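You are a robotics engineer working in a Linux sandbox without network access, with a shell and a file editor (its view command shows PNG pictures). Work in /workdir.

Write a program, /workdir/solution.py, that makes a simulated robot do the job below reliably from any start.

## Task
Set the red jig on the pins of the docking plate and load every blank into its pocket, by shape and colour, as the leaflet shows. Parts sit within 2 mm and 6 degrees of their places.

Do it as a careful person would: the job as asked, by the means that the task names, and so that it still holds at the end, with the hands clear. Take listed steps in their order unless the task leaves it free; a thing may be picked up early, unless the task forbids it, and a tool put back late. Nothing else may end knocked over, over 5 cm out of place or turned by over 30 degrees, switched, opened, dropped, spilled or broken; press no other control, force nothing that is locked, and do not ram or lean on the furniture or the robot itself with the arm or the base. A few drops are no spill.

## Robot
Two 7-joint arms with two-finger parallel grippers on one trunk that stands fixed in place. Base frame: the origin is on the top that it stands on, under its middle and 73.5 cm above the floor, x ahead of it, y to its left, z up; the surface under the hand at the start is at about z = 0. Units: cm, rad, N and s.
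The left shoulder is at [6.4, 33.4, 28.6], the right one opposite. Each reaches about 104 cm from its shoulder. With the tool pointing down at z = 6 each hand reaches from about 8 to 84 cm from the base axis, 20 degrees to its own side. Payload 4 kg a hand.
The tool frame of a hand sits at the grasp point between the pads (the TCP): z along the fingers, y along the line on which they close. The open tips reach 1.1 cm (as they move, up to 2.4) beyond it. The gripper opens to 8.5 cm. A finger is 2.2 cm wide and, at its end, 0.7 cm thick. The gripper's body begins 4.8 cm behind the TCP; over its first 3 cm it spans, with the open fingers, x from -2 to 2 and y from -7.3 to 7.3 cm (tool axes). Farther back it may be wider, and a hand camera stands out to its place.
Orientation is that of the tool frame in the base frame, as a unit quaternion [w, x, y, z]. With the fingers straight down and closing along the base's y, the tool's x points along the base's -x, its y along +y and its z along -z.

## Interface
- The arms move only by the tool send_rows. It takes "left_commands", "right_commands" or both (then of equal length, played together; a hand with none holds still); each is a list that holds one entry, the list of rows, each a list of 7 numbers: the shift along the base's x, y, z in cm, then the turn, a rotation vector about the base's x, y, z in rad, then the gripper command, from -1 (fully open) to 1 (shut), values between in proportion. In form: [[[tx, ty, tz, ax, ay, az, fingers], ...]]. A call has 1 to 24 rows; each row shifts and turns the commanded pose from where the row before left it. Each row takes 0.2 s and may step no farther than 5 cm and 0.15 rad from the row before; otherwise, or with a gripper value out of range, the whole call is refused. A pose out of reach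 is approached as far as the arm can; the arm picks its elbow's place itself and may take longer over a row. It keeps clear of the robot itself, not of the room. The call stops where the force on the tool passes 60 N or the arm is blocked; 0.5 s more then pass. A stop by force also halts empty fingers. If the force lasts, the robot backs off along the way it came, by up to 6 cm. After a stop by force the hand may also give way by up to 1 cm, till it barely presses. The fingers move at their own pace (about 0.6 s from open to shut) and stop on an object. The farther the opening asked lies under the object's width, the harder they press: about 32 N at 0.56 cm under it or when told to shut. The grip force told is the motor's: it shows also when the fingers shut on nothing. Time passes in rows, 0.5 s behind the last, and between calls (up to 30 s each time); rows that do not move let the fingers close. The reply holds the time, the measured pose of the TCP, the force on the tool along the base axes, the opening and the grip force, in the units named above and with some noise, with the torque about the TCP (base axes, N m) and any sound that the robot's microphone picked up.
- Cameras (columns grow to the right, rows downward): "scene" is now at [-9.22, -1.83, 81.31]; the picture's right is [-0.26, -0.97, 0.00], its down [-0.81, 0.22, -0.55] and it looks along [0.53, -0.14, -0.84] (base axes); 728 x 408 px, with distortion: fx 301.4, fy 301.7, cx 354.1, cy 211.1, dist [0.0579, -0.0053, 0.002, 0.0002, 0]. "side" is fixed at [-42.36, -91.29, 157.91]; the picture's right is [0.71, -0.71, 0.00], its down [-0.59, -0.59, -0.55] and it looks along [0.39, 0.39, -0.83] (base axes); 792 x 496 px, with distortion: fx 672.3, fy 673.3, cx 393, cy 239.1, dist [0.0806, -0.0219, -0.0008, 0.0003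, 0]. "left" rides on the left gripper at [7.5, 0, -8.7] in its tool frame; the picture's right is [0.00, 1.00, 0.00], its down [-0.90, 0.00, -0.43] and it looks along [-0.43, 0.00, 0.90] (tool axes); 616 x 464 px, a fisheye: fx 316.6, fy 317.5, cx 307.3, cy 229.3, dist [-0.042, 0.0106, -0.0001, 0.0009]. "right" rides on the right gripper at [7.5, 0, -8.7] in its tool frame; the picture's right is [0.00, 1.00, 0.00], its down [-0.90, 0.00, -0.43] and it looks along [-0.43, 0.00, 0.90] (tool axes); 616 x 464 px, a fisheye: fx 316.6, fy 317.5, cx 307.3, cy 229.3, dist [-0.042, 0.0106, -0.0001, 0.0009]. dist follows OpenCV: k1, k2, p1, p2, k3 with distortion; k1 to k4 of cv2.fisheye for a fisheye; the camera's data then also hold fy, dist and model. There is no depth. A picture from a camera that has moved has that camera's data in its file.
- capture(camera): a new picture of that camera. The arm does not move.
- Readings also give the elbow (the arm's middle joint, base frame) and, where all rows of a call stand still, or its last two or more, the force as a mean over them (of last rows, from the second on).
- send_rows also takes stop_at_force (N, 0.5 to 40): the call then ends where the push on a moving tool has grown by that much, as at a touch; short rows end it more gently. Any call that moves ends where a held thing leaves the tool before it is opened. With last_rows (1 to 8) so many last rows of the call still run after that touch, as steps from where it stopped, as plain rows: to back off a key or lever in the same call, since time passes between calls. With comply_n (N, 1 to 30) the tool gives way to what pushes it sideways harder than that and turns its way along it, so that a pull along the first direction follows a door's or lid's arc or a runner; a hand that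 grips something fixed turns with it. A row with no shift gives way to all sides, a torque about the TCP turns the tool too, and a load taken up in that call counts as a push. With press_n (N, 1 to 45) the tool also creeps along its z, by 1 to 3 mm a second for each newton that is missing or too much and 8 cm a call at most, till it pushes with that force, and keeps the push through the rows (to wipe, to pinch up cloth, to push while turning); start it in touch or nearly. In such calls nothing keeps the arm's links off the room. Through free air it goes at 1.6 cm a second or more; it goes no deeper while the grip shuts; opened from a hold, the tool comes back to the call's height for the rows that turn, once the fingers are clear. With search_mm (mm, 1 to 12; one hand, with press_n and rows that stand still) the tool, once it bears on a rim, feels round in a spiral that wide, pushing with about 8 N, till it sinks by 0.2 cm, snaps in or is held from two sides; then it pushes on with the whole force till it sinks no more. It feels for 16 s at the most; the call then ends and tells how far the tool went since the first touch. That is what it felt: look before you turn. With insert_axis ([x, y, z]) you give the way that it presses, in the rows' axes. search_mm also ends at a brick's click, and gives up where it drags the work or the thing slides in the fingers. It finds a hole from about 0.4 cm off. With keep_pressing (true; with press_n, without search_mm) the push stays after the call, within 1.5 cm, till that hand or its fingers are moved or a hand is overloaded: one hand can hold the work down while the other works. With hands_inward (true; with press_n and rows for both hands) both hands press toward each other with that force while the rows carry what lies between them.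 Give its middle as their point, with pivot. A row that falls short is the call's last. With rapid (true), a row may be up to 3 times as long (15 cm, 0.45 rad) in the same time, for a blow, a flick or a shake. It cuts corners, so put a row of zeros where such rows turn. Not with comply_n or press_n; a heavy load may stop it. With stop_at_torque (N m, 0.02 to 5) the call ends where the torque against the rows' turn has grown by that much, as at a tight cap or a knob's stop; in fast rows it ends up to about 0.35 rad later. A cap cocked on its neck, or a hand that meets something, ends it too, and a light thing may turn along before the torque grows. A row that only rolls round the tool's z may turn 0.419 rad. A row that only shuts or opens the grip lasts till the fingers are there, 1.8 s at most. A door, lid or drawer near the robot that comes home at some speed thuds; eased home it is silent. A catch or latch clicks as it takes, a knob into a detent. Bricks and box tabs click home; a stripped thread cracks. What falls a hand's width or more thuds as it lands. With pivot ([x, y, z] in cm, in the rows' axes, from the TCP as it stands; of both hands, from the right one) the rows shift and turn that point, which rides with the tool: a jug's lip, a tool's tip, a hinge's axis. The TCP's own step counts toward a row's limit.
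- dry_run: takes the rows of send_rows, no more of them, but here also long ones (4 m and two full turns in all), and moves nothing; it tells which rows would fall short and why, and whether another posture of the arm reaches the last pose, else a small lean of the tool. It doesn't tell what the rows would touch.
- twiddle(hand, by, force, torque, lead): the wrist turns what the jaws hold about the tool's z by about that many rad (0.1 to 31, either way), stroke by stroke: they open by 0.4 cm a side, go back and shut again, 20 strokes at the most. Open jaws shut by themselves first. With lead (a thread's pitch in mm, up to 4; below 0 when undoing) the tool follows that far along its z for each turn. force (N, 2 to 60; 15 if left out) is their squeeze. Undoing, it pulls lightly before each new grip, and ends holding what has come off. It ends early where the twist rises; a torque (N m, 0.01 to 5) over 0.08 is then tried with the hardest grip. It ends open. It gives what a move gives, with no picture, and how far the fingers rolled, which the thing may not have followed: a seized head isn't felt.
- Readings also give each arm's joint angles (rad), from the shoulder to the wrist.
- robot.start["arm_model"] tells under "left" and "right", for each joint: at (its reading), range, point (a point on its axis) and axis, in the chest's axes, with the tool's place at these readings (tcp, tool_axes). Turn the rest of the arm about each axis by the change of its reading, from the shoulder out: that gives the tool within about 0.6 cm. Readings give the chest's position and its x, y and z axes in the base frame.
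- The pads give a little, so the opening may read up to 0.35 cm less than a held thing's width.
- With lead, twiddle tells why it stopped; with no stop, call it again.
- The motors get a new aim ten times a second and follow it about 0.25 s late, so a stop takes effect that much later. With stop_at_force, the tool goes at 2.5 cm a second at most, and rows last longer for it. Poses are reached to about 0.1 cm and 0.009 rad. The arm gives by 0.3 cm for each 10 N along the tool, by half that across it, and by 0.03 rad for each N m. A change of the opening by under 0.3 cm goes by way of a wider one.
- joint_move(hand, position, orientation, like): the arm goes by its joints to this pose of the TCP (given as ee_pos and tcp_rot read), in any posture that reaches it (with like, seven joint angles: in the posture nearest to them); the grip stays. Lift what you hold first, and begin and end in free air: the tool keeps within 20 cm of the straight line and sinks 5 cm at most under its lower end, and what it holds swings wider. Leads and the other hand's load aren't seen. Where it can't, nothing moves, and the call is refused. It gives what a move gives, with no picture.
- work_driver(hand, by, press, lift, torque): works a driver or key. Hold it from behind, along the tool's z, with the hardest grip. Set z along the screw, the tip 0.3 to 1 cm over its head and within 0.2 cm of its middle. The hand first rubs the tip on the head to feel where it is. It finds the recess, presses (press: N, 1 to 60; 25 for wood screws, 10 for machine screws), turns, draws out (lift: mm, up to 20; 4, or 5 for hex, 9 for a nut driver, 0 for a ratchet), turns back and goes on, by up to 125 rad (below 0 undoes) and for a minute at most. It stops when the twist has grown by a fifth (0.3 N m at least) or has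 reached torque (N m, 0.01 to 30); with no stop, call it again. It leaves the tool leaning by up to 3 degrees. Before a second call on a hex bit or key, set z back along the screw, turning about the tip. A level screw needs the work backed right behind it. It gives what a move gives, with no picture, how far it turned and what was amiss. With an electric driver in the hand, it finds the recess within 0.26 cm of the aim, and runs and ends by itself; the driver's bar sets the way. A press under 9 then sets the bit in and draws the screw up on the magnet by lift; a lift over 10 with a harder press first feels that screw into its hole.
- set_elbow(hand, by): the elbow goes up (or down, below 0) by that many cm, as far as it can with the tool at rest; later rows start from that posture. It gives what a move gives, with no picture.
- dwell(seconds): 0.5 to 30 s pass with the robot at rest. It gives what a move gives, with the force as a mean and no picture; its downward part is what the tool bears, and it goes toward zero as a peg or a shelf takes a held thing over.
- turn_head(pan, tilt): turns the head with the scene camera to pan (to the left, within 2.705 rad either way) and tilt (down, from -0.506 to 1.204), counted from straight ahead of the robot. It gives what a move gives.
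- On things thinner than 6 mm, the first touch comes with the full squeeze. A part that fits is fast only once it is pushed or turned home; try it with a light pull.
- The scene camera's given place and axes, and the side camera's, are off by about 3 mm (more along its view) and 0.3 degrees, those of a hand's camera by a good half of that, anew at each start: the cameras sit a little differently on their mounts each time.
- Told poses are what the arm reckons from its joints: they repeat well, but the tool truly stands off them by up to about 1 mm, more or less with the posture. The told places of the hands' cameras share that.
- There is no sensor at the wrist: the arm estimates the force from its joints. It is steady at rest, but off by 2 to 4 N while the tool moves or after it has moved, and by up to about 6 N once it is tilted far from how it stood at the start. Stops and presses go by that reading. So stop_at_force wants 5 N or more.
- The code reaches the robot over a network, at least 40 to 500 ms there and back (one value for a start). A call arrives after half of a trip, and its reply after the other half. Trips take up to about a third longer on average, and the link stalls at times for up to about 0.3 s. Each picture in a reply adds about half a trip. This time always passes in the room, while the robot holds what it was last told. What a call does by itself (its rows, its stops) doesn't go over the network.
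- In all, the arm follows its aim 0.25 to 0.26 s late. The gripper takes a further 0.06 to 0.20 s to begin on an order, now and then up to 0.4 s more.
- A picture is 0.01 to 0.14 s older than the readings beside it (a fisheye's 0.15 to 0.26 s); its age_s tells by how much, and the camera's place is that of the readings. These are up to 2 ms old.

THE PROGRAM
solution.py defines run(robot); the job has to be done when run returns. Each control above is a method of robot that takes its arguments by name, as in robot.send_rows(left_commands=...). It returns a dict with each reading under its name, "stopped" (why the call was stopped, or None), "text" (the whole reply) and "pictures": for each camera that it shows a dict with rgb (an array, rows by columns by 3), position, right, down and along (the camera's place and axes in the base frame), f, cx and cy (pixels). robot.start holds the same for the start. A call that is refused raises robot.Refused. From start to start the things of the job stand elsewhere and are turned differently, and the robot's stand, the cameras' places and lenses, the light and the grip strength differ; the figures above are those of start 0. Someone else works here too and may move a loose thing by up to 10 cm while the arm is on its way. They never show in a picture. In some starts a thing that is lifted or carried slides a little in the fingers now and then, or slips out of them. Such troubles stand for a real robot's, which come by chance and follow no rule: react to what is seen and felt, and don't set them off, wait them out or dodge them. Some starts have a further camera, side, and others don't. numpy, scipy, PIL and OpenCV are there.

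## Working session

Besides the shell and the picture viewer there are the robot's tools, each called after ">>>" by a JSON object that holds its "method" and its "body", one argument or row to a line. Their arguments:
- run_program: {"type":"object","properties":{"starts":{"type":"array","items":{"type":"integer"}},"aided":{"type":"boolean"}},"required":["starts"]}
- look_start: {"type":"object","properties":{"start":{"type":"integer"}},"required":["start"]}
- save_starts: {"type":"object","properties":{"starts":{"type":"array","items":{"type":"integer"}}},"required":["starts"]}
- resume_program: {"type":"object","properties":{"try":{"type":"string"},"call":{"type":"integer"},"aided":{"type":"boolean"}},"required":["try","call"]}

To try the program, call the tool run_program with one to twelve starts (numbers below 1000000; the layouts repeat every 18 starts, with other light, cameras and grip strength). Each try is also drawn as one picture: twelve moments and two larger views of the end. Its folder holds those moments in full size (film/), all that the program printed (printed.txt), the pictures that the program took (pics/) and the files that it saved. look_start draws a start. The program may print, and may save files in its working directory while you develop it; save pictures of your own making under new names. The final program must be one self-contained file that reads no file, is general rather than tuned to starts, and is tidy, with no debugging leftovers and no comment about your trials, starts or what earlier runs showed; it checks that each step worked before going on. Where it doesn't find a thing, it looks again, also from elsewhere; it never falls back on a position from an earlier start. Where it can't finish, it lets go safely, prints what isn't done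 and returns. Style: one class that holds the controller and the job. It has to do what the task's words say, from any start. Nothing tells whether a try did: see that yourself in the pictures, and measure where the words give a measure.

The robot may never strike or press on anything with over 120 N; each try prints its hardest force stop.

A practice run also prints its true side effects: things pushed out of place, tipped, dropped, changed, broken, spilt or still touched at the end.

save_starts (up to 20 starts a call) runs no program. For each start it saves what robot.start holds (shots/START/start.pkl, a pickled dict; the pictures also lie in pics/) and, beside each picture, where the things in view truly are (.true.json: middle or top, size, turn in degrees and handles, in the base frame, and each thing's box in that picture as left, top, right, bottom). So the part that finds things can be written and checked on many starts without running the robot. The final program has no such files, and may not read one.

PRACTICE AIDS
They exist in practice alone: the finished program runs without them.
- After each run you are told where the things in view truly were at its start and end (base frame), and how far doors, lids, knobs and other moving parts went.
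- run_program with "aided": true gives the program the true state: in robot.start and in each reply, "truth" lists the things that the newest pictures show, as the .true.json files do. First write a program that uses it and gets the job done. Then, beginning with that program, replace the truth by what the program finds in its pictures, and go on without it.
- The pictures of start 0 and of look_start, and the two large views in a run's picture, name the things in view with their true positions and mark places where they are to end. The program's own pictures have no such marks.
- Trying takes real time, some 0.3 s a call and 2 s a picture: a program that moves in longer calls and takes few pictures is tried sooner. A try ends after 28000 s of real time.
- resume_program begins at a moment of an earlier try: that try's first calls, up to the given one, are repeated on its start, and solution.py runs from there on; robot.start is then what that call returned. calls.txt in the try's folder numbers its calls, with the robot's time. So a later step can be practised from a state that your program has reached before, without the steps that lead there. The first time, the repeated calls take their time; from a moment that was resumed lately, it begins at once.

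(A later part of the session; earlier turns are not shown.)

```bash
cd /workdir && sed -n 1,370p src/e_job.py
```

```text
# ---------------------------------------------------------------- the controller and the job

class JigLoader:
    """Finds the things on the bench, docks the jig and loads it; one hand works at a time."""

    def __init__(self, robot):
        self.robot, self.readings = robot, robot.start
        self.hand = "right"
        self.openings = {hand: FULL_OPENING for hand in SHOULDERS}
        self.scatter = np.zeros(6)  # the part of the last move's miss that the next move won't repeat
        self.setbacks = {hand: 0.0 for hand in SHOULDERS}  # added cost for a hand whose plans have failed
        self.mounts = {}  # each hand camera's correction, once it is measured
        self.plate = self.leaflet = None
        self.jig, self.docked = None, False
        self.loose, self.seated = [], {}  # the known blanks: lying about, and by pocket
        self.load = None  # the plan for what the hand holds
        self.astray = None  # a thing that has left the hand and has to be found again
        self.surveys = 0

    # ---- moving

    def pose(self):
        w, *xyz = self.readings[self.hand + "_tcp_rot"]
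        axes = Rotation.from_quat([*xyz, w]).as_matrix() * [-1, 1, -1]
        return pose_from(np.array(self.readings[self.hand + "_ee_pos"]) - TIP * axes[:, 2], axes)

    def width(self):
        return self.readings[self.hand + "_grip_width"]

    def from_here(self, path):
        poses = np.array([self.pose() - self.scatter, *path])
        poses[:, 3] = np.unwrap(poses[:, 3])
        return poses

    def send(self, rows, **options):
        """Play rows; tells whether they ran to their end. Raises if the load has left the fingers."""
        track = self.readings[self.hand + "_ee_pos"] + np.cumsum(rows, axis=0)[:, :3]
        for first in range(0, len(rows), 24):
            self.readings = self.robot.send_rows(**{self.hand + "_commands": [rows[first:first + 24]]}, **options)
            if self.load and abs(self.width() - self.load.width) > 0.5:
                row = np.linalg.norm(track - self.readings[self.hand + "_ee_pos"], axis=1).argmin()
                overrun = pose_of(*track[row] - track[max(row - 2, 0)])
                self.astray = SimpleNamespace(kind=self.load.kind, pose=self.load_pose() - overrun)
                self.load = None
                raise RuntimeError(f"the {self.astray.kind} piece slipped out of the fingers")
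            if self.readings["stopped"]:
                return False
        return True

    def rest(self, count=1):
        return count * [[0.0] * 6 + [1 - 2 * self.openings[self.hand] / FULL_OPENING]]

    def move(self, *path, stride, rest=0, **options):
        """Lead the hand through poses, pausing at each corner; tells whether it got to the end."""
        poses, rows = self.from_here(path), []
        for leg in zip(poses, poses[1:]):
            if not rows or np.abs(leg[1] - leg[0]).max() > 0.01:
                rows += self.rest(len(rows) > 0) + rows_along(between(leg, stride, 0.14), self.openings[self.hand])
        arrived = self.send(rows + self.rest(rest), **options)
        miss = (self.pose() - poses[-1])[:3]
        self.scatter[:3] = 0.6 * miss * (arrived and np.linalg.norm(miss) < 0.2)
        return arrived

    def follow(self, path):
        """Go along a path through free air and come to rest."""
        stride = 4.0 if not self.load else 2.0 if self.load.kind == "jig" else 3.0
        if not self.move(*path, stride=stride, rest=2):
            raise RuntimeError(f"the {self.hand} hand was stopped on its way: {self.readings['stopped']}")

    def rise(self, height):
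        self.move(raised(self.pose(), height), stride=1.5, rest=2)

    def set_fingers(self, opening):
        self.openings[self.hand] = opening
        self.send(self.rest(2))

    def in_reach(self, path):
        rows = rows_along(between(self.from_here(path), 40, 1.6), self.openings[self.hand])
        try:
            return "fall short" not in self.robot.dry_run(**{self.hand + "_commands": [rows]})["text"]
        except self.robot.Refused:
            return False

    def raise_elbow(self):
        """Bring the elbow back to the top, which the plans count on, where it has drifted aside."""
        top = SHOULDERS[self.hand][2] + UPPER_ARM * np.cos(arm_state(self.hand, self.pose()).lean)
        if self.readings[self.hand + "_elbow"][2] < top - 1.5:
            self.readings = self.robot.set_elbow(hand=self.hand, by=30)

    def unwind(self):
        """In free air, take out the twist that the shoulder has gathered."""
        first, second, third, fourth, _, sixth, last = self.readings[self.hand + "_joint angles"]
        free = self.pose()[2] > 18 and sheet_gap(self.leaflet, self.pose()[:3]) > 10
        if free and (abs(third) > 0.6 or second < 0):
            self.readings = self.robot.joint_move(
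                hand=self.hand, position=self.readings[self.hand + "_ee_pos"],
                orientation=self.readings[self.hand + "_tcp_rot"],
                like=[first - third, max(second, 0.3), 0.0, fourth, 0.0, sixth, last])

    # ---- planning

    def fixtures(self):
        """What stands fixed: the table, the plate and its pins, the wall, the neighbours and the robot's stand."""
        solids = [solid(rectangle(300, 300), pose_of(0, 0, 0), floor=True), solid(PLATE, self.plate, floor=True),
                  solid(rectangle(150, 20), combined(self.plate, pose_of(0, BENCH_BACK + 20, 99)))]
        solids += [solid(regular(6, 1.1), combined(self.plate, pose_of(x, 0, PIN_HEIGHT))) for x in PINS]
        solids += [solid(rectangle(20, 99), combined(self.plate, pose_of(side * (BENCH_SIDE + 25), 0, 20)))
                   for side in (-1, 1)]
        return solids + [solid(polygon, pose_of(*top), depth) for polygon, top, depth in STAND]

    def solids(self, ignored=None):
        """All that a hand has to keep off."""
        solids = self.fixtures()
        if self.jig and self.jig is not ignored:
            solids += [solid(JIG.outline, self.jig.pose, floor=True),
                       solid(HANDLE, raised(self.jig.pose, HANDLE_HEIGHT))]
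        return solids + [solid(SHAPES[blank.kind].outline, blank.pose)
                         for blank in [*self.loose, *self.seated.values()] if blank is not ignored]

    def gaps(self, points, solids):
        """How far, up to 1 cm, each set of points keeps from the leaflet and from each solid."""
        gaps = [sheet_gap(self.leaflet, points) - 0.4] + [solid_gap(body, points) for body in solids]
        return np.minimum(np.stack([gap.min(axis=-1) for gap in gaps], axis=-1), 1)

    def crowding(self, poses, points, ignored=None):
        """The cost of how close a hand comes to things at each pose; endless where it would touch."""
        gaps = self.gaps(placed(points, poses), self.solids(ignored))
        return np.where(gaps.min(axis=-1) < 0.12, np.inf, 8 * (np.maximum(0.8 - gaps, 0) ** 2).sum(axis=-1))

    def routes(self, start, goal, points, need, ignored=None):
        """Paths on which these points of the hand keep clear and the arm in its range, the easiest first."""
        ends, solids = np.array([start, goal]), self.solids(ignored)
        room = np.minimum(self.gaps(placed(points, ends), solids).min(axis=0), need) - 0.03
        least = min(arm_state(self.hand, ends).slack.min(), 0.0) - 0.02

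        def passable(poses):
            arm = arm_state(self.hand, poses)
            return (arm.slack.min() >= least and np.abs(np.diff(arm.roll)).max() < 2
                    and all((self.gaps(placed(points, part), solids) >= room).all() for part in (poses[::6], poses)))

        for path in paths_between(start, goal):
            if passable(between(path, 1.5, 0.12)):
                yield list(between(path, 1000, 3.0)[1:])

    def free_routes(self, goal, opening):
        return self.routes(self.pose(), goal, hand_points(opening), 0.95)

    def laden_routes(self, start, goal, plan):
        points = np.vstack([hand_points(plan.width), placed(skin_of(plan.kind), inverse(plan.hold))])
        return self.routes(start, goal, points, 0.6, plan.thing)

    def place_costs(self, kind, target, ignored):
        """For each grip on a thing, the hand's pose at a target, and for each hand the cost of getting there."""
        holds, widths, _, _ = grips_of(kind)
        places = combined(target, holds)
        costs = self.crowding(places, np.array([hand_points(width, RELEASE_PLAY) for width in widths]), ignored)
        costs += 25 * np.maximum(-holds[:, 5] - 0.45, 0)  # too flat a view to aim by
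        return places, {hand: costs + strain(hand, places, raised(places, LIFT)) for hand in SHOULDERS}

    def plans(self, thing, target):
        """Ways to pick a thing up, the cheapest first; those without a place need a new grip on the way."""
        holds, widths, costs, alike = grips_of(thing.kind)
        picks = combined(thing.pose, holds)
        looks = combined(picks, pose_of(0, 0, JIG_STANDOFF if thing.kind == "jig" else STANDOFF))
        places, ends = self.place_costs(thing.kind, target, thing)
        least = min((costs + end).min() for end in ends.values())
        fingers = np.array([hand_points(width, play_for(thing.kind)) for width in widths])
        costs = costs + self.crowding(picks, fingers, thing) + self.crowding(looks, fingers, thing)
        plans = []
        for hand in SHOULDERS if np.isfinite(least) else ():
            rolls = arm_state(hand, picks).roll
            totals = costs + strain(hand, picks, looks, raised(picks, LIFT)) + self.setbacks[hand]
            totals += 5.0 * (hand != ("left" if thing.kind == "jig" else "right")) + 2.0 * (hand != self.hand)
            ready = self.close_to(looks) * (hand == self.hand)
            if hand == self.hand:
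                totals += 0.3 * np.abs(rolls - arm_state(hand, self.pose()).roll) - ready
            turns = np.abs(rolls[:, None] - arm_state(hand, places).roll)
            direct = np.where(alike, (totals - 1.5 * ready)[:, None] + ends[hand] + 0.3 * turns - least, np.inf)
            choices = [(direct[i, j], i, j) for i in np.argsort(direct.min(axis=1))[:10]
                       for j in np.argsort(direct[i])[:2]]
            choices += [(totals[i] + 6, i, None) for i in np.argsort(totals)[:10] if thing.kind != "jig"]
            plans += [SimpleNamespace(cost=cost, hand=hand, thing=thing, kind=thing.kind, width=widths[i],
                                      look=looks[i], pick=picks[i], hold=holds[i if j is None else j],
                                      place=None if j is None else places[j])
                      for cost, i, j in choices if np.isfinite(cost)]
        return sorted(plans, key=lambda plan: plan.cost)

    def close_to(self, poses):
        """Whether the hand is all but at each of these poses."""
        offsets = poses - self.pose()
        return (np.linalg.norm(offsets[..., :3], axis=-1) < 2) & (np.abs(wrap(offsets[..., 3:])).max(axis=-1) < 0.25)

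    def routed(self, plan):
        """Give a plan its paths; tells whether the arm can go all of its way."""
        plan.approach = next(self.free_routes(plan.look, plan.width + play_for(plan.kind)), None)
        plan.carry = [raised(plan.pick, LIFT)]
        if plan.approach is None:
            return False
        if plan.place is None:
            return self.in_reach([*plan.approach, plan.pick, *plan.carry])
        onward = next(self.laden_routes(plan.carry[0], raised(plan.place, LIFT), plan), None)
        plan.carry += onward or []
        return onward is not None and self.in_reach([*plan.approach, plan.pick, *plan.carry, plan.place])

    def choose(self, things, target):
        """The easiest plan for one of these things that an arm can follow, or None."""
        plans = sorted((plan for thing in things for plan in self.plans(thing, target)), key=lambda plan: plan.cost)
        for hand in dict.fromkeys(plan.hand for plan in plans):
            self.use(hand)
            for prepare in (self.raise_elbow, self.park):
                prepare()
                for plan in [plan for plan in plans if plan.hand == hand][:30]:
                    if self.routed(plan):
                        return plan
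            self.setbacks[hand] += 10
        return None

    def travel(self, goals):
        """Take the empty hand to the first of these poses that it can get to; tells whether it could."""
        self.raise_elbow()
        for goal in goals:
            for path in islice(self.free_routes(goal, self.openings[self.hand]), 2):
                if self.in_reach(path):
                    self.follow(path)
                    return True
        return False

    def views_of(self, hand, point, distance, yaw):
        """Hand poses from which its camera looks at a point, the best first."""
        aims = np.array([pose_of(*point, yaw + turn, 0, tilt) for turn in np.arange(-PI, PI, PI / 8) for tilt in TILTS])
        poses = combined(aims, pose_of(0, 0, distance))
        costs = np.abs(aims[:, 3] - yaw) + tilt_cost(aims[:, 5]) + strain(hand, poses)
        costs += self.crowding(poses, hand_points(self.openings[hand], 2.0))
        return [poses[index] for index in np.argsort(costs)[:8] if np.isfinite(costs[index])]

    def look_at(self, point, distance, yaw=None):
        """A picture of a point from about that far beyond the fingertips."""
        if not self.travel(self.views_of(self.hand, point, distance, self.pose()[3] if yaw is None else yaw)):
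            raise RuntimeError(f"the {self.hand} hand can't get a view of {np.round(point)}")
        return self.capture()

    def look_round(self, point, distances):
        """Pictures of a point from several sides."""
        x, y = SHOULDERS[self.hand][:2] - point[:2]
        turns = np.linspace(-1.8, 1.8, len(distances)) * (1 if wrap(self.pose()[3] - np.arctan2(y, x)) < 0 else -1)
        return [self.look_at(point, distance, np.arctan2(y, x) + turn) for turn, distance in zip(turns, distances)]

    def park(self):
        """Take the hand up and aside, out of the other one's way and the scene camera's sight."""
        side = np.sign(SHOULDERS[self.hand][1])
        spot = np.array([46, side * max(side * self.plate[1] + 42, 48), 8])
        for _ in range(2):
            if side * (spot[1] - self.pose()[1]) > 6 or self.pose()[2] < 20:
                self.travel(self.views_of(self.hand, spot, 20, self.pose()[3]))
            self.unwind()

    def use(self, hand):
        """Change to this hand, with its camera calibrated."""
        if hand != self.hand:
            self.park()
            self.hand = hand
        if hand not in self.mounts:
            self.calibrate()

    # ---- looking

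    def capture(self):
        """A view from the working hand's camera, with its fingers masked out."""
        view = make_view(self.robot.capture(camera=self.hand)["pictures"][self.hand])
        sections = finger_sections(self.width())
        parts = [placed(np.vstack(pair) * [1, side, 1], self.pose())
                 for pair in zip(sections, sections[1:]) for side in (1, -1)]
        return without(remounted(view, self.mounts.get(self.hand, np.zeros(6))), parts, 5)

    def scene(self):
        return make_view(self.robot.capture(camera="scene")["pictures"]["scene"])

    def on_bench(self, points):
        x, y, _ = np.moveaxis(seen_from(self.plate, points), -1, 0)
        return (np.abs(x) < BENCH_SIDE) & (-BENCH_FRONT < y) & (y < BENCH_BACK)

    def in_the_open(self, view, spot):
        """Whether a spot lies on the bare bench, with no fixture between it and the camera."""
        return (self.on_bench(spot) and polygon_gap(PLATE, seen_from(self.plate, spot)) > 0.5
                and self.gaps(np.linspace(spot, view.place, 40), self.fixtures()).min() > -0.2)

    def leaflet_corners(self):
        corners = rectangle(SHEET_HALF_WIDTH, SHEET_LENGTH / 2) + [0, SHEET_LENGTH / 2]
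        return placed(sheet_points(*corners.T), self.leaflet)

    def find_fixtures(self):
        """Find the plate and the leaflet with the scene camera, clearing its sight and turning it if need be."""
        view = make_view(self.robot.start["pictures"]["scene"])
        for pan, tilt in ((0.0, 0.95), (-0.4, 0.95), (0.4, 0.95), (0.0, 0.8), (0.0, 1.1)):
            plate_score, plate = spot_plate(view, (38, 0), 35)
            plate = fit_edges([view], outline(PLATE, 0.5), plate, [1, 1, 0, 0.1, 0, 0], (3, 2, 2)).pose
            leaflet_score, leaflet = spot_leaflet(view, plate)
            if plate_score > 0.55 and leaflet_score > 0.5:
                self.plate, self.leaflet = plate, leaflet
                return view
            for self.hand in SHOULDERS:
                here, aside = self.pose(), 1.7 * SHOULDERS[self.hand][1]
                self.follow([raised(here, max(31 - here[2], 0)), pose_of(44, aside, 31, here[3])])
            self.readings = self.robot.turn_head(pan=pan, tilt=tilt)
            view = self.scene()
        raise RuntimeError("the docking plate or the leaflet is nowhere in sight")

    def find_jig(self, view):
        """Find the jig among the reddest places on the bench with the scene camera."""
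        grid = level_grid(np.array([*self.plate[:2], JIG_HEIGHT]), BENCH_SIDE, 1.0)
        for pan in (0.4, 0.0, -0.4, 0.8, None):
            view = without(view, [self.leaflet_corners()])
            red = np.clip(sample(redness(view.rgb), project(view, grid)), 0, 0.5)
            red = cv2.blur(red * (in_sight(view, grid) & self.on_bench(grid)), (17, 17))
            peaks = (red == cv2.dilate(red, np.ones((21, 21), np.uint8))) & (red > 0.04)
            for centre in grid[peaks][np.argsort(-red[peaks])][:3]:
                score, pose = spot_jig(view, centre, 9)
                if score > 0.35:
                    self.jig = SimpleNamespace(kind="jig", pose=pose)
                    return
            if pan is not None:
                self.park()
                self.readings = self.robot.turn_head(pan=pan, tilt=0.95)
                view = self.scene()
        raise RuntimeError("the jig is nowhere in sight")

    def fit_jig(self, views, pose, freedom, reaches, hidden=(), **options):
        """Refine the jig's pose on what the handle and the blanks leave in sight of its face."""
        bodies = [body_of("jig", pose), *hidden, *(body_of(blank.kind, blank.pose) for blank in self.seated.values())]
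        return fit_edges([without(view, bodies, 4) for view in views], jig_edges(0.4), pose, freedom, reaches,
                         into_red=True, **options)

    def sight_jig(self, view, near):
        """The jig's pose in a hand camera's view, level or not, or None."""
        for height in (near[2], JIG_HEIGHT, JIG_HEIGHT + 0.8, JIG_HEIGHT + 1.8):
            pose = spot_jig(view, np.array([*near[:2], height]), 12)[1]
            fit = self.fit_jig([view], pose, [1, 1, 0.5, 0.1, 0.05, 0.05], (12, 8, 5, 3, 2))
            if fit.share > 0.55 and fit.count > 100:
                return fit.pose
        return None

    def refind_jig(self):
        """Find the jig with the scene camera, when a hand's camera has missed it."""
        self.park()
        self.find_jig(self.scene())

    def calibrate(self):
        """Measure how the hand's camera sits on its mount, from three views of the jig."""
        for _ in range(3):
            views = self.look_round(self.jig.pose[:3], (16, 8, 12))
            pose = self.sight_jig(views[-1], self.jig.pose)
            if pose is None:
                self.refind_jig()
                continue
            self.jig.pose = pose
            fit = self.fit_jig(views, resting(pose, (JIG_HEIGHT, JIG_HEIGHT + PLATE_HEIGHT), 0.6),
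                               [0.5, 0.5, 0, 0.03, 0, 0], (12, 8, 5, 3, 2, 2),
                               mount_freedom=np.repeat([0.25, 0.006], 3))
            if fit.share > 0.7:
                self.jig.pose, self.mounts[self.hand] = fit.pose, fit.mount
                return
        raise RuntimeError(f"the {self.hand} camera's views of the jig don't agree")

    def measure_plate(self):
        """Measure the plate from two sides, and move the leaflet by what the scene camera was off."""
        for distance in (15, 20, 12):
            views = self.look_round(self.plate[:3], (distance, distance))
            fit = fit_edges(views, outline(PLATE, 0.3), spot_plate(views[0], self.plate, 4)[1],
```

```bash
cd /workdir && sed -n 370,720p src/e_job.py
```

```text
            fit = fit_edges(views, outline(PLATE, 0.3), spot_plate(views[0], self.plate, 4)[1],
                            [0.5, 0.5, 0, 0.05, 0, 0], (4, 3, 2, 2))
            if fit.share > 0.5:
                self.leaflet = combined(fit.pose, combined(inverse(self.plate), self.leaflet))
                self.plate = fit.pose
                return
        raise RuntimeError("the plate's edges can't be made out")

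    def note_blanks(self, view, expected=()):
        """Bring the list of loose blanks up to date with what a view shows on the table."""
        found = [identify_blank(view, blank.pose[:3]) for blank in expected]
        for spot in blank_spots(view, BLANK_HEIGHT)[:30]:
            pixel = pixel_size(view, spot)
            if pixel < 0.25 and self.in_the_open(view, spot):
                better = [blank for blank in [*found, *self.loose] if blank.pixel < 1.3 * pixel
                          and blank.score > SURE and np.linalg.norm(blank.pose[:2] - spot[:2]) < 0.8]
                found += better[:1] or [identify_blank(view, spot)]
        kept = sorted((blank for blank in found if blank.score > LIKELY), key=lambda blank: -blank.score)
        for blank in self.loose:
            plain = (pixel_size(view, blank.pose[:3]) < 0.09 and blank.pose[2] < BLANK_HEIGHT + 0.2
                     and in_sight(view, placed(regular(8, 2.2), blank.pose)).all()
                     and self.in_the_open(view, blank.pose[:3]))
            if not plain and all(blank is not other for other in expected):
                kept.append(blank)
        self.loose = []
        for blank in kept:
            if all(np.linalg.norm(blank.pose[:2] - other.pose[:2]) > 2.2 for other in self.loose):
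                self.loose.append(blank)

    def surplus(self):
        """A blank, seen only from afar, of a kind of which more are listed than the leaflet shows; or None."""
        listed = [blank.kind for blank in [*self.loose, *self.seated.values()]]
        return min((blank for blank in self.loose if blank.pixel > 0.08 and blank.score > 0
                    and listed.count(blank.kind) > sum(pocket[0] == blank.kind for pocket in POCKETS)),
                   key=lambda blank: blank.score, default=None)

    def survey(self):
        """Look closely at a blank that may be mistaken, or else over the next part of the bench."""
        spots = placed(list(product(np.arange(-44, 50, 22), np.arange(-26, 25, 22))), self.plate) * [1, 1, 0]
        spots = [spot for spot in spots
                 if sheet_gap(self.leaflet, spot) > 2 and polygon_gap(PLATE, seen_from(self.plate, spot)) > 0]
        spots.sort(key=lambda spot: np.linalg.norm(seen_from(self.plate, spot)[:2] - (30, -2)))
        rounds, index = divmod(self.surveys, len(spots))
        spot, distance, doubtful = spots[index], 19 - 5 * (rounds % 2), self.surplus()
        if doubtful:
            spot, distance, doubtful.score = doubtful.pose[:3], 7, 0.0
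        else:
            self.surveys += 1
        for hand in sorted(SHOULDERS, key=lambda hand: abs(SHOULDERS[hand][1] - spot[1] + 25)):
            x, y = SHOULDERS[hand][:2] - spot[:2]
            goals = self.views_of(hand, spot, distance, np.arctan2(y, x) + 2.1 * rounds)
            if goals:
                self.use(hand)
                if self.travel(goals):
                    self.note_blanks(self.capture(), [doubtful] if doubtful else [])
                    return

    def observe(self, thing):
        """Look at a thing from just before the grip; gives it as it lies now, or None if it isn't there."""
        view = self.capture()
        if thing.kind == "jig":
            pose = self.sight_jig(view, thing.pose)
            if pose is None:
                return self.refind_jig()
            thing.pose = pose
            return thing
        if thing.pose[2] > BLANK_HEIGHT + 0.2:
            fit = fit_edges([view], blank_edges(SHAPES[thing.kind]), thing.pose,
                            [0.2, 0.2, 0, 0.05, 0, 0], (5, 3, 2))
            if fit.share < 0.35:
                self.loose = [blank for blank in self.loose if blank is not thing]
                self.astray = thing
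                raise RuntimeError(f"the {thing.kind} blank isn't where it fell")
            thing.pose = fit.pose
            return thing
        self.note_blanks(view, [thing])
        return next((blank for blank in self.loose if blank.kind == thing.kind
                     and np.linalg.norm(blank.pose[:2] - thing.pose[:2]) < 2), None)

    def load_pose(self):
        return combined(self.pose(), inverse(self.load.hold))

    def target_of(self, index):
        """Where the jig (no index) or a pocket's blank has to be."""
        return raised(self.plate, JIG_HEIGHT) if index is None else pocket_pose(index, self.jig.pose)

    def sits_in_pocket(self, index, views):
        """Whether the views show a blank lying flat and square in its pocket; several also tell its height."""
        kind, target, several = POCKETS[index][0], self.target_of(index), len(views) > 1
        shape, views = SHAPES[kind], [without(view, [body_of("jig", self.jig.pose)]) for view in views]
        freedom = [0.1, 0.1, 0.2 * several, 0.03 * (shape is not ROUND), 0.1 * several, 0.1 * several]
        fit = fit_edges(views, outline(shape.outline, 0.2, side=-several), target, freedom, (4, 3, 2))
        x, y, z = (fit.pose - target)[:3]
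        if several and colour_doubt(views, kind, target) > 0.8:
            return False
        return fit.share > 0.5 and np.hypot(x, y) < 0.23 and -0.33 < z < 0.18 and apart(fit.pose, target)[1] < 0.14

    def find_astray(self):
        """Find a thing that has left the hand, wherever and however it lies."""
        kind, near = self.astray.kind, self.astray.pose
        if kind == "jig":
            self.jig.pose = pose_of(*near[:2], JIG_HEIGHT + 1.5, near[3])
            self.rise(8)
            pose = self.sight_jig(self.look_at(self.jig.pose[:3], 14), self.jig.pose)
            if pose is None:
                self.refind_jig()
            else:
                self.jig.pose = pose
        else:
            self.rise(max(9 - self.pose()[2], 0))
            self.set_fingers(FULL_OPENING)
            views = self.look_round(np.array([*near[:2], 2.0]), (10, 10, 10))
            for index, pocket in enumerate(POCKETS):
                empty = pocket[0] == kind and index not in self.seated
                if empty and apart(self.target_of(index), near)[0] < 8 and self.sits_in_pocket(index, views):
                    self.seated[index] = SimpleNamespace(kind=kind, pose=self.target_of(index))
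                    self.astray = None
                    return
            known = [body_of(thing.kind, thing.pose) for thing in [self.jig, *self.seated.values(), *self.loose]]
            blank = trace_blank([without(view, [self.leaflet_corners(), *known]) for view in views], kind, near)
            self.loose += [blank] if blank else []
            for view in views:
                self.note_blanks(view)
        self.astray = None

    # ---- handling

    def take(self, kind, target):
        """Find a thing of this kind, look at it closely, grip it and lift it."""
        self.setbacks = dict.fromkeys(SHOULDERS, 0.0)
        seen, looks, surveys = None, 0, 0
        while looks < LOOKS and surveys < SURVEYS:
            things = [self.jig] if kind == "jig" else [blank for blank in self.loose if blank.kind == kind]
            plan = seen and self.choose([seen], target) or self.choose(things, target)
            if plan is None and kind == "jig":
                break
            if plan is None:
                seen, surveys = self.survey(), surveys + 1
            elif plan.thing is seen and self.close_to(plan.look):
                return self.grip(plan)
            else:
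                self.openings[self.hand] = plan.width + play_for(kind)
                self.follow(plan.approach)
                seen, looks = self.observe(plan.thing), looks + 1
        raise LookupError(f"no {kind} piece that a hand can take was found")

    def grip(self, plan):
        """Grip a thing and carry it along the plan's path."""
        self.openings[self.hand] = plan.width + play_for(plan.kind)
        over = combined(plan.pick, pose_of(0, 0, 2.8 if plan.kind == "jig" else 1.8))
        gripped = self.move(over, plan.pick, stride=0.5, stop_at_force=10)
        if gripped:
            self.set_fingers(0.0)
            gripped = abs(self.width() - plan.width) < 0.25
        if not gripped:
            self.set_fingers(plan.width + play_for(plan.kind))
            self.move(plan.look, stride=1.5)
            raise RuntimeError(f"the grip on the {plan.kind} piece missed")
        self.loose = [blank for blank in self.loose if blank is not plan.thing]
        miss = combined(inverse(plan.pick), self.pose()) * [1, 0, 1, 0, 0, 1]  # the fingers square up the rest
        self.load = changed(plan, hold=combined(plan.hold, miss))
        self.follow(plan.carry)

    def carry(self, place):
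        """Bring the load over a place; tells whether there was a way."""
        for path in islice(self.laden_routes(self.pose(), raised(place, LIFT), self.load), 3):
            if self.in_reach([*path, place]):
                self.follow(path)
                return True
        return False

    def lower(self, place, over):
        """Lower the load straight down from a height till it bears on something; tells how high it stopped."""
        self.move(raised(place, over), raised(place, -0.4), stride=0.3, stop_at_force=8)
        return self.pose()[2] - place[2]

    def release(self):
        load, self.load = self.load, None
        self.set_fingers(load.width + RELEASE_PLAY)
        back = pose_of(0, 0, STANDOFF + 2 * (load.kind == "jig"))
        self.move(raised(self.pose(), 1.5), combined(self.pose(), back), stride=1.5, rest=2)

    def resting_places(self, target):
        """Poses for the load on the free table; first those from which a new grip brings it to its target easily."""
        load, here = self.load, self.load_pose()
        if load.kind == "jig":
            yield resting(load.thing.pose, (JIG_HEIGHT,), 0.3)
            return
        spots = placed(list(product(np.arange(-40, 50, 3), np.arange(-24, 13, 3))), self.plate) * [1, 1, 0]
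        patches = spots[:, None] + level_grid(np.array([0, 0, 0.4]), 3, 1.5).reshape(-1, 3)
        spots = spots[self.gaps(patches, self.solids()).min(axis=1) > 0.95]
        poses = np.array([pose_of(x, y, BLANK_HEIGHT, here[3] + turn)
                          for x, y, _ in spots for turn in np.arange(-PI, PI, PI / 4)])
        places = combined(poses, load.hold)
        costs = 0.1 * np.linalg.norm(poses[:, :2] - here[:2], axis=1) + 0.5 * np.abs(poses[:, 3] - here[3])
        costs += 0.05 * np.linalg.norm(poses[:, :2] - target[:2], axis=1)
        costs += strain(self.hand, places, raised(places, LIFT))
        best = np.argsort(costs)[:300]
        best = best[np.isfinite(costs[best] + self.crowding(places[best], hand_points(load.width, GRIP_PLAY)))]
        put_off = []
        for pose in poses[best[::3]]:
            plans = self.plans(SimpleNamespace(kind=load.kind, pose=pose), target)
            cost = min((plan.cost for plan in plans if plan.place is not None), default=np.inf)
            if cost < 4.5:
                yield pose
            else:
                put_off.append((cost, pose))
        yield from (pose for _, pose in sorted(put_off, key=lambda pair: pair[0]))

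    def set_down(self, target):
        """Put the load on a free spot of the table, to be gripped anew."""
        kind = self.load.kind
        for pose in islice(self.resting_places(target), 20):
            place = combined(pose, self.load.hold)
            if self.carry(place):
                if self.lower(raised(place, -0.5), 1.5) < 1.5 or kind == "jig":
                    self.release()
                    self.loose += [SimpleNamespace(kind=kind, pose=pose, pixel=1.0, score=0.0)] * (kind != "jig")
                    return
                self.rise(LIFT)
        raise RuntimeError(f"there is no free spot for the {kind} piece")

    def aim(self, index):
        """Look at the load and at where it has to go; gives the hand's pose that seats it."""
        view, load, pose = self.capture(), self.load, self.load_pose()
        if load.kind == "jig":
            fit = self.fit_jig([view], pose, [0.5, 0.5, 0.3, 0.03, 0.02, 0.08], (16, 10, 6, 3, 2, 2))
            if fit.share < 0.5:
                raise RuntimeError("the jig in the hand can't be made out")
            load.hold = combined(inverse(fit.pose), self.pose())
            return combined(self.target_of(None), load.hold)
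        jig = self.fit_jig([view], self.jig.pose, [0.1, 0.1, 0.03, 0.003, 0, 0], (4, 2, 2), [body_of(load.kind, pose)])
        fit = fit_held_blank(view, load.kind, pose, self.pose())
        if fit.share < 0.4:
            raise RuntimeError(f"the {load.kind} blank has slid in the fingers")
        return combined(pocket_pose(index, jig.pose), combined(inverse(fit.pose), self.pose()))

    def put(self, index):
        """Push the load home from over its place, feeling for the hole if it stops on the rim."""
        depth = PIN_HEIGHT if index is None else POCKET_DEPTH
        for _ in range(2):
            place = self.aim(index)
            height = self.lower(place, depth + 0.35)
            if 0.25 < height < depth + 0.4:
                self.send(self.rest(2), press_n=10, search_mm=4, insert_axis=[0, 0, -1])
                height = self.pose()[2] - place[2]
            if height < 0.33:
                return self.release()
            self.move(raised(self.pose(), 1.0), raised(place, LIFT), stride=1.0, rest=2)
        raise RuntimeError(f"the {self.load.kind} piece doesn't go home")

    # ---- the job

    def check_placed(self, index):
        """Check by a picture that what was just let go sits in its place."""
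        target = self.target_of(index)
        if index is None:
            self.jig.pose = target
            pose = self.sight_jig(self.capture(), target)
            distance, angle = (np.inf, 0) if pose is None else apart(pose, target)
            self.docked = distance < 0.35 and angle < 0.025
            self.astray = None if self.docked else self.jig
        elif self.sits_in_pocket(index, [self.capture()]):
            self.seated[index] = SimpleNamespace(kind=POCKETS[index][0], pose=target)
        else:
            self.astray = SimpleNamespace(kind=POCKETS[index][0], pose=target)
        if self.astray:
            raise RuntimeError(f"the {self.astray.kind} piece doesn't seem to sit right")

    def done(self, index):
        return self.docked if index is None else index in self.seated

    def bring(self, index):
        """Bring the jig (no index) or a pocket's blank to its place, recovering from what goes wrong."""
        kind = "jig" if index is None else POCKETS[index][0]
        for _ in range(ATTEMPTS):
            try:
                if self.load:
                    self.set_down(self.target_of(index))
                if self.astray:
                    self.find_astray()
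                if self.done(index):
                    return
                self.take(kind, self.target_of(index))
                if self.load.place is not None:
                    self.put(index)
                    self.check_placed(index)
            except (RuntimeError, self.robot.Refused) as trouble:
                print(f"Trying again: {trouble}.")
            except LookupError as trouble:
                print(f"Giving this up for now: {trouble}.")
                return

    def inspect(self):
        """Look at the loaded jig from three sides; what doesn't sit right counts as astray again."""
        self.openings[self.hand] = FULL_OPENING
        views = self.look_round(self.jig.pose[:3], (13, 13, 13))
        for index in list(self.seated):
            if not self.sits_in_pocket(index, views):
                print(f"The {POCKETS[index][0]} blank of pocket {index + 1} doesn't seem to sit right.")
                self.astray = self.seated.pop(index)
                self.find_astray()

    def finish(self):
        """Let go safely, take the hand clear and tell what isn't done."""
        try:
            if self.load:
                self.lower(raised(self.pose(), -8), 8)
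                self.release()
            if self.plate is not None:
                self.park()
        except (RuntimeError, self.robot.Refused) as trouble:
            print(f"While taking the hand clear: {trouble}.")
        undone = [] if self.docked else ["the jig isn't on its pins"]
        undone += [f"pocket {index + 1} lacks its {pocket[0]} blank"
                   for index, pocket in enumerate(POCKETS) if not self.done(index)]
        print("Not done: " + "; ".join(undone) + "." if undone else "The jig is docked and loaded.")

    def run(self):
        try:
            self.find_jig(self.find_fixtures())
            self.use("left")
            self.measure_plate()
            self.bring(None)
            for _ in range(3 if self.docked else 0):
                for index in range(len(POCKETS)):
                    self.bring(index)
                if not self.load:
                    self.inspect()
                if len(self.seated) == len(POCKETS):
                    break
        except (RuntimeError, self.robot.Refused) as trouble:
            print(f"Stopping: {trouble}.")
        finally:
            self.finish()


def run(robot):
    JigLoader(robot).run()
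```

```bash
cd /workdir && cat dev/z_dev.py dev/lib.py dev/t4.py dev/t4b.py dev/t5.py dev/t9.py dev/crop.py; ls runs dev; nproc; free -g
```

```text
# ======== development wrapper (never in the final program)
import pickle as _pk, time as _tm, sys as _sys, traceback as _tb
np.set_printoptions(precision=2, suppress=True, linewidth=220)
_LIMIT = 3600
_DROP = 0.3
_fits = []
_fit_edges = fit_edges
def fit_edges(views, edges, pose, *a, **k):
    r = _fit_edges(views, edges, pose, *a, **k); r.first = pose; _fits.append(r); del _fits[:-12]; return r
_held = []
_fit_held = fit_held_blank
def fit_held_blank(view, kind, pose, hand):
    _held[:] = [_fit_held(view, kind, pose, hand), pose]; return _held[0]
class _Proxy:
    def __init__(s, robot):
        s.r = robot; s.Refused = robot.Refused; s.n = 0; s.job = None; s.truth = robot.start.get('truth'); s.caps = []; s.t0 = _tm.time(); s.dry = 0; s.rng = np.random.default_rng(int(abs(sum(robot.start['right_ee_pos']) * 1000) + np.asarray(robot.start['pictures']['scene']['rgb'])[::7, ::7].sum()))
        s.start = {k: v for k, v in robot.start.items() if k != 'truth'}
    def __getattr__(s, name):
        f = getattr(s.r, name)
        def call(**k):
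            if _tm.time() - s.t0 > _LIMIT: raise SystemExit('out of real time')
            j = s.job; h = j.hand
            st = [fr.name for fr in _tb.extract_stack()[:-1] if fr.name not in ('run', 'call', '<module>', 'wrapped', '<listcomp>')][-5:]
            drop = name == 'send_rows' and j.load and j.load.place is not None and 'grip' in st and 'follow' in st and len(k[h + '_commands'][0]) > 8 and s.rng.random() < _DROP * (1.7 if j.load.kind == 'jig' else 1)
            if drop:
                rows = [list(x) for x in k[h + '_commands'][0]]; i = int(s.rng.uniform(0.5, 0.95) * (len(rows) - 3)); rows = rows[:i + 4]
                for x in rows[i:]: x[6] = 1 - 2 * (j.load.width + 2.0) / FULL_OPENING
                f(**{h + '_commands': [rows]}); s.n += 1; print('DROP', j.load.kind, i, len(k[h + '_commands'][0]))
                k = {h + '_commands': [[[0.0] * 6 + rows[-1][6:]]]}
            r = f(**k); s.n += 1
            if r.get('truth') is not None and name == 'capture': s.truth = r['truth']
            if name == 'capture':
                s.caps.append(dict(n=s.n, cam=k['camera'], stack=st, truth=r.get('truth'), pose=j.pose(), width=j.width(), mount=j.mounts.get(h), plate=j.plate, leaflet=j.leaflet,
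                                   jig=j.jig and j.jig.pose.copy(), seated={i: (b.kind, b.pose) for i, b in j.seated.items()}, loose=[(b.kind, b.pose) for b in j.loose],
                                   load=j.load and (j.load.kind, j.load_pose()), astray=j.astray and (j.astray.kind, j.astray.pose), pic={a: b for a, b in r['pictures'][k['camera']].items() if a != 'rgb'}))
                cv2.imwrite('c%04d.png' % s.n, np.asarray(r['pictures'][k['camera']]['rgb'])[:, :, ::-1]); _pk.dump(s.caps, open('caps.pkl', 'wb'))
                print(f'  [{s.n}] capture', k['camera'], '/'.join(st))
            elif name == 'dry_run':
                if 'fall short' in r['text']: print(f'  [{s.n}] dry', r['text'][:150])
            else:
                j0 = j.readings; j.readings = r; p = j.pose(); j.readings = j0
                rows = k.get(h + '_commands', [[]])[0]
                print(f'  [{s.n}] t{r["time_s"]:.0f}/{_tm.time()-s.t0:.0f} {"/".join(st[-4:])} {name if name != "send_rows" else ""}', h[0], len(rows), np.array2string(p, precision=3), 'w', r[h + '_grip_width'], 'F', r[h + '_contact_force'], 'q', np.array2string(np.array(r[h + '_joint angles']), precision=1), (r['stopped'] or '')[:200], r['text'].split('\n')[0][:200] if 'search_mm' in k else '')
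            return {a: b for a, b in r.items() if a != 'truth'}
        return call
def _true(px, kind, pose):
    T = [t for t in (px.truth or []) if t['name'].startswith('red jig' if kind == 'jig' else kind) and ('blank' in t['name'] or kind == 'jig')]
    if not T: return ''
    t = min(T, key=lambda t: np.hypot(*(np.array(t['centre'][:2]) - pose[:2])))
    c = placed([(0, 0, 0.7 if kind == 'jig' else -0.7)], pose)[0]
    return f"TRUE-est {np.array(t['centre']) - c} yaw {np.degrees(wrap(np.radians(t['yaw']) - pose[3], 2 * PI / SHAPES[kind].repeats)):.1f} tilt {t['tilt']}"
def run(robot):
    px = _Proxy(robot); job = JigLoader(px); px.job = job
    def hook(name, after):
        f = getattr(job, name)
        def wrapped(*a, **k):
            r = None
            try:
                r = f(*a, **k); return r
            finally:
                try: after(r, *a)
                except Exception as e: print('   hook error', name, repr(e))
        setattr(job, name, wrapped)
    hook('find_fixtures', lambda r: print('FIXTURES', job.plate, job.leaflet))
    hook('calibrate', lambda r: print('CALIB', job.hand, np.array2string(job.mounts[job.hand], precision=4), np.array2string(job.jig.pose, precision=3), _true(px, 'jig', job.jig.pose)))
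    hook('measure_plate', lambda r: print('PLATE', np.array2string(job.plate, precision=3), job.leaflet))
    hook('note_blanks', lambda r, *v: print('MAP', ' '.join(f'{b.kind}({b.pose[0]:.0f},{b.pose[1]:.0f}){b.score:.2f}' for b in job.loose)))
    hook('choose', lambda r, *a: print('PLAN', r and (r.kind, r.hand, round(float(r.cost), 1), r.width, r.pick, r.place, _true(px, r.kind, r.thing.pose))))
    def aim(r, i):
        if i is None: print('AIM jig', np.array2string(job.load.hold, precision=3), _true(px, 'jig', job.load_pose()))
        else:
            jig = _fits[-10]; fit = _held[0]; pose = _held[1]
            print('AIM', i, job.load.kind, 'jig', np.array2string((jig.pose - job.jig.pose)[:4], precision=3), jig.count, '%.2f' % jig.share, 'blank', np.array2string(combined(inverse(pose), fit.pose)[:4], precision=3), fit.count, '%.2f' % fit.share, _true(px, job.load.kind, pose))
    hook('aim', aim)
    hook('lower', lambda r, p, o: print('LOWER %.2f' % r, (job.pose() - p)[:2]))
    hook('sits_in_pocket', lambda r, i, v: print('SEAT', i, POCKETS[i][0], r, '%.2f %d' % (_fits[-1].share, _fits[-1].count), _fits[-1].pose - _fits[-1].first, _true(px, POCKETS[i][0], job.target_of(i))))
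    hook('find_astray', lambda r: print('ASTRAY', [(b.kind, b.pose, round(b.score, 2), _true(px, b.kind, b.pose)) for b in job.loose if b.pixel == 0], job.jig.pose))
    try: job.run()
    except BaseException: _tb.print_exc(file=_sys.stdout)
    import resource
    print('REAL %.0f s, calls %d, cpu %.0f, mem %.0f MB' % (_tm.time() - px.t0, px.n, _tm.process_time(), resource.getrusage(0).ru_maxrss / 1024))
import sys,pickle,glob,json,time
sys.path.insert(0,'/workdir/dev')
from mont import mont
from cam import shot
_src=''.join(open(f).read() for f in sorted(glob.glob('/workdir/src/[a-y]_*.py')))
exec(compile(_src,'core','exec'))
np.set_printoptions(precision=2,suppress=True,linewidth=200)
def draw(im,view,pts,col,k=1):
    for u in project(view,pts):
        if np.all(np.abs(u)<5000): cv2.circle(im,tuple(((u+.5)*k).astype(int).tolist()),1 if k>1 else 0,col,-1)
def bgr(view,k=1):
    return cv2.resize(np.clip(view.rgb,0,255).astype(np.uint8)[:,:,::-1].copy(),None,fx=k,fy=k,interpolation=cv2.INTER_CUBIC)
def caps(run):
    C=pickle.load(open(f'/workdir/runs/{run}/caps.pkl','rb'))
    for c in C: c['run']=run
    return {c['n']:c for c in C}
def view_of(c,mask=True):
    v=make_view(dict(c['pic'],rgb=cv2.imread(f"/workdir/runs/{c['run']}/c{c['n']:04d}.png")[:,:,::-1]))
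    if c['cam']=='scene': return v
    if c['mount'] is not None: v=remounted(v,c['mount'])
    sections=finger_sections(c['width'])
    parts=[placed(np.vstack(pair)*[1,side,1],c['pose']) for pair in zip(sections,sections[1:]) for side in (1,-1)]
    return without(v,parts,5) if mask else v
# raw match data of true and false spots in the labelled pictures
from lib import *
import os
def raw(view,spot,reach=0.7):
    pixel = pixel_size(view, spot); step = float(np.clip(pixel, 0.05, 0.2)); out={}
    maps = edge_maps(view, level_grid(spot, reach + 5, step), 18)
    for name,shape in (('N',NAME),('H',HEXAGON),('R',ROUND),('S',SHIELD)):
        edges = blank_edges(shape)
        score, pose = search_edges(view, maps, spot, step, edges, turns_of(shape), reach)
        fit = fit_edges([view], edges, pose, [0.2, 0.2, 0, 0.1 * (shape is not ROUND), 0, 0], (2, 1.5))
        out[name]=dict(match=score,misses=fit.misses.astype(np.float32),pose=fit.pose,colours=[c.astype(np.float16) for c in blank_colours(view,shape.outline,fit.pose)])
    return pixel,out
def collect(tag,v,plate,leaflet,truth):
    J=JigLoader.__new__(JigLoader); J.plate,J.leaflet=plate,leaflet; out=[]
    for spot in blank_spots(v,1.4)[:30]:
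        if pixel_size(v,spot)>0.25 or not J.in_the_open(v,spot): continue
        T=[t for t in truth if 'blank' in t['name'] and np.hypot(*(np.array(t['centre'][:2])-spot[:2]))<2.5]
        if T and (T[0]['tilt'] not in (0,180) or T[0]['centre'][2]>0.8 or np.hypot(*(np.array(T[0]['centre'][:2])-spot[:2]))>1.0): continue
        pixel,o=raw(v,spot)
        out.append(dict(tag=tag,spot=spot,pixel=pixel,raw=o,true=T[0]['name'].split()[0] if T else None,vis=in_sight(v,placed(regular(12,1.8),pose_of(*spot))).mean()))
    return out
if __name__=='__main__':
  for run in sys.argv[1:]:
    out=[]
    L=[c for c in caps(run).values() if any(s in c['stack'] for s in ('survey','observe')) and c['cam']!='scene' and c['truth'] and c['seated'] is not None and 'bring' in c['stack']]
    L=[c for c in L if c['jig'][2]>1.5]
    if len(L)>40: L=L[:20]+L[20::(len(L)-20)//20]
    for c in L: out+=collect((run,c['n']),view_of(c),c['plate'],c['leaflet'],c['truth'])
    pickle.dump(out,open(f'dev/det_{run}.pkl','wb')); print(run,len(out),flush=True)
from t4 import *
L=pickle.load(open('dev/layouts.pkl','rb')); out=[]
for s in list(L)[int(sys.argv[1])::2]:
    st=pickle.load(open(f'shots/{s}/start.pkl','rb'))
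    for cam in ('left','right'):
        class R:
            start=st
            @staticmethod
            def capture(camera): return st
        J=JigLoader(R()); J.hand=cam; v=J.capture()
        jig=[t for t in L[s]['things'] if t['name']=='red jig'][0]
        out+=[d for d in collect((s,cam),v,L[s]['plate'],L[s]['leaflet'],L[s]['things']) if np.hypot(*(d['spot'][:2]-jig['centre'][:2]))>16]
pickle.dump(out,open(f'dev/det_shots{sys.argv[1]}.pkl','wb')); print(len(out),sum(d['true'] is not None for d in out))
from lib import *
D=sum([pickle.load(open(f,'rb')) for f in glob.glob('dev/det_*.pkl')],[])
SH=dict(white='N',blue='H',yellow='H',gold='R',black='R',beech='S')
for d in D:
    for r in d['raw'].values(): r['colours']=[c.astype(float) for c in r['colours']]
def evaluate(score,likely=LIKELY,show=0):
    for d in D:
        S=score(d); d['kind']=max(S,key=S.get); d['score']=S[d['kind']]; d['S']=S
    for lo,hi in ((0,.07),(.07,.1),(.1,.15),(.15,.2),(.2,.25)):
        B=[d for d in D if lo<=d['pixel']<hi]; T=[d for d in B if d['true'] and d['vis']>0.9]
        ok=[d['score'] for d in T if d['kind']==d['true']]; w=[d for d in T if d['kind']!=d['true']]; f=[d['score'] for d in B if not d['true']]
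        print(lo,hi,'true',len(ok),np.percentile(ok,[0,1,5,50]),'missed',sum(s<likely for s in ok),'wrong',len(w),np.sort([d['score'] for d in w])[::-1][:4],'false',len(f),sum(s>likely for s in f),np.sort(f)[::-1][:4])
        if show:
            import collections; print('     ',dict(collections.Counter((d['true'],d['kind']) for d in w)))
def old(d):
    return {k:(d['raw'][s]['match']+(d['raw'][s]['misses']<0.9).mean()-colour_doubts(*d['raw'][s]['colours'])[k])/2 for k,s in SH.items()}
if __name__=='__main__': evaluate(old,show=1)
# list captures made in find_astray with the truth of the astray kind
from lib import *
for run in sys.argv[1:]:
    C=caps(run); last=None
    for n,c in C.items():
        if 'find_astray' in c['stack'] and c['astray'] and c['astray'][0]!='jig':
            kind,near=c['astray']
            if last is not None and np.allclose(last,near): continue
            last=near
            known=[p for k,p in c['loose']+list(c['seated'].values()) if k==kind]
            T=[t for t in c['truth'] if t['name'].startswith(kind) and all(np.hypot(*(np.array(t['centre'][:2])-p[:2]))>1 for p in known)]
            T.sort(key=lambda t:np.hypot(*(np.array(t['centre'][:2])-near[:2])))
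            print(run,n,kind,near[:3],[(t['centre'],t['yaw'],t['tilt']) for t in T[:1]])
# crop.py run:n:x,y,z ... -> dev/s1.png
from lib import *
ims=[]
for a in sys.argv[1:]:
    run,n,p=a.split(':'); C=caps(run); p=np.array(eval(p),float)
    ns=[m for m in C if m>=int(n)][:3]
    for m in ns:
        v=view_of(C[m]); u=project(v,p).astype(int); im=np.pad(bgr(v),((100,100),(100,100),(0,0)))
        u=np.clip(u,0,[615,463]); ims.append(cv2.resize(im[u[1]+20:u[1]+180,u[0]+20:u[0]+180],None,fx=1.6,fy=1.6,interpolation=cv2.INTER_CUBIC))
while len(ims)%6: ims.append(ims[0]*0)
cv2.imwrite('dev/s1.png',np.vstack([np.hstack(ims[i:i+6]) for i in range(0,len(ims),6)]))
dev:
base.py
build.sh
cam.py
crop.py
det_007_start0.pkl
det_009_start16.pkl
det_009_start5.pkl
det_009_start9.pkl
det_010_start1.pkl
det_010_start12.pkl
det_010_start17.pkl
det_010_start2.pkl
det_010_start3.pkl
det_010_start9.pkl
det_shots0.pkl
det_shots1.pkl
fit0.py
layouts.pkl
layouts.py
lib.py
m1.log
m2.log
mock.py
mont.py
s1.png
s2.png
s3.png
sheet.py
src_007
src_old
t1.py
t2.py
t3.py
t4.log
t4.py
t4b.py
t5.py
t6.py
t7.py
t8.py
t9.py
z_dev.py

runs:
002_start0
003_start0
005_start16
006_start0
007_start0
008_start0
009_start16
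009_start5
009_start9
010_start1
010_start12
010_start17
010_start2
010_start3
010_start9
2
               total        used        free      shared  buff/cache   available
Mem:               3           0           3           0           0           3
Swap:              0           0           0
```

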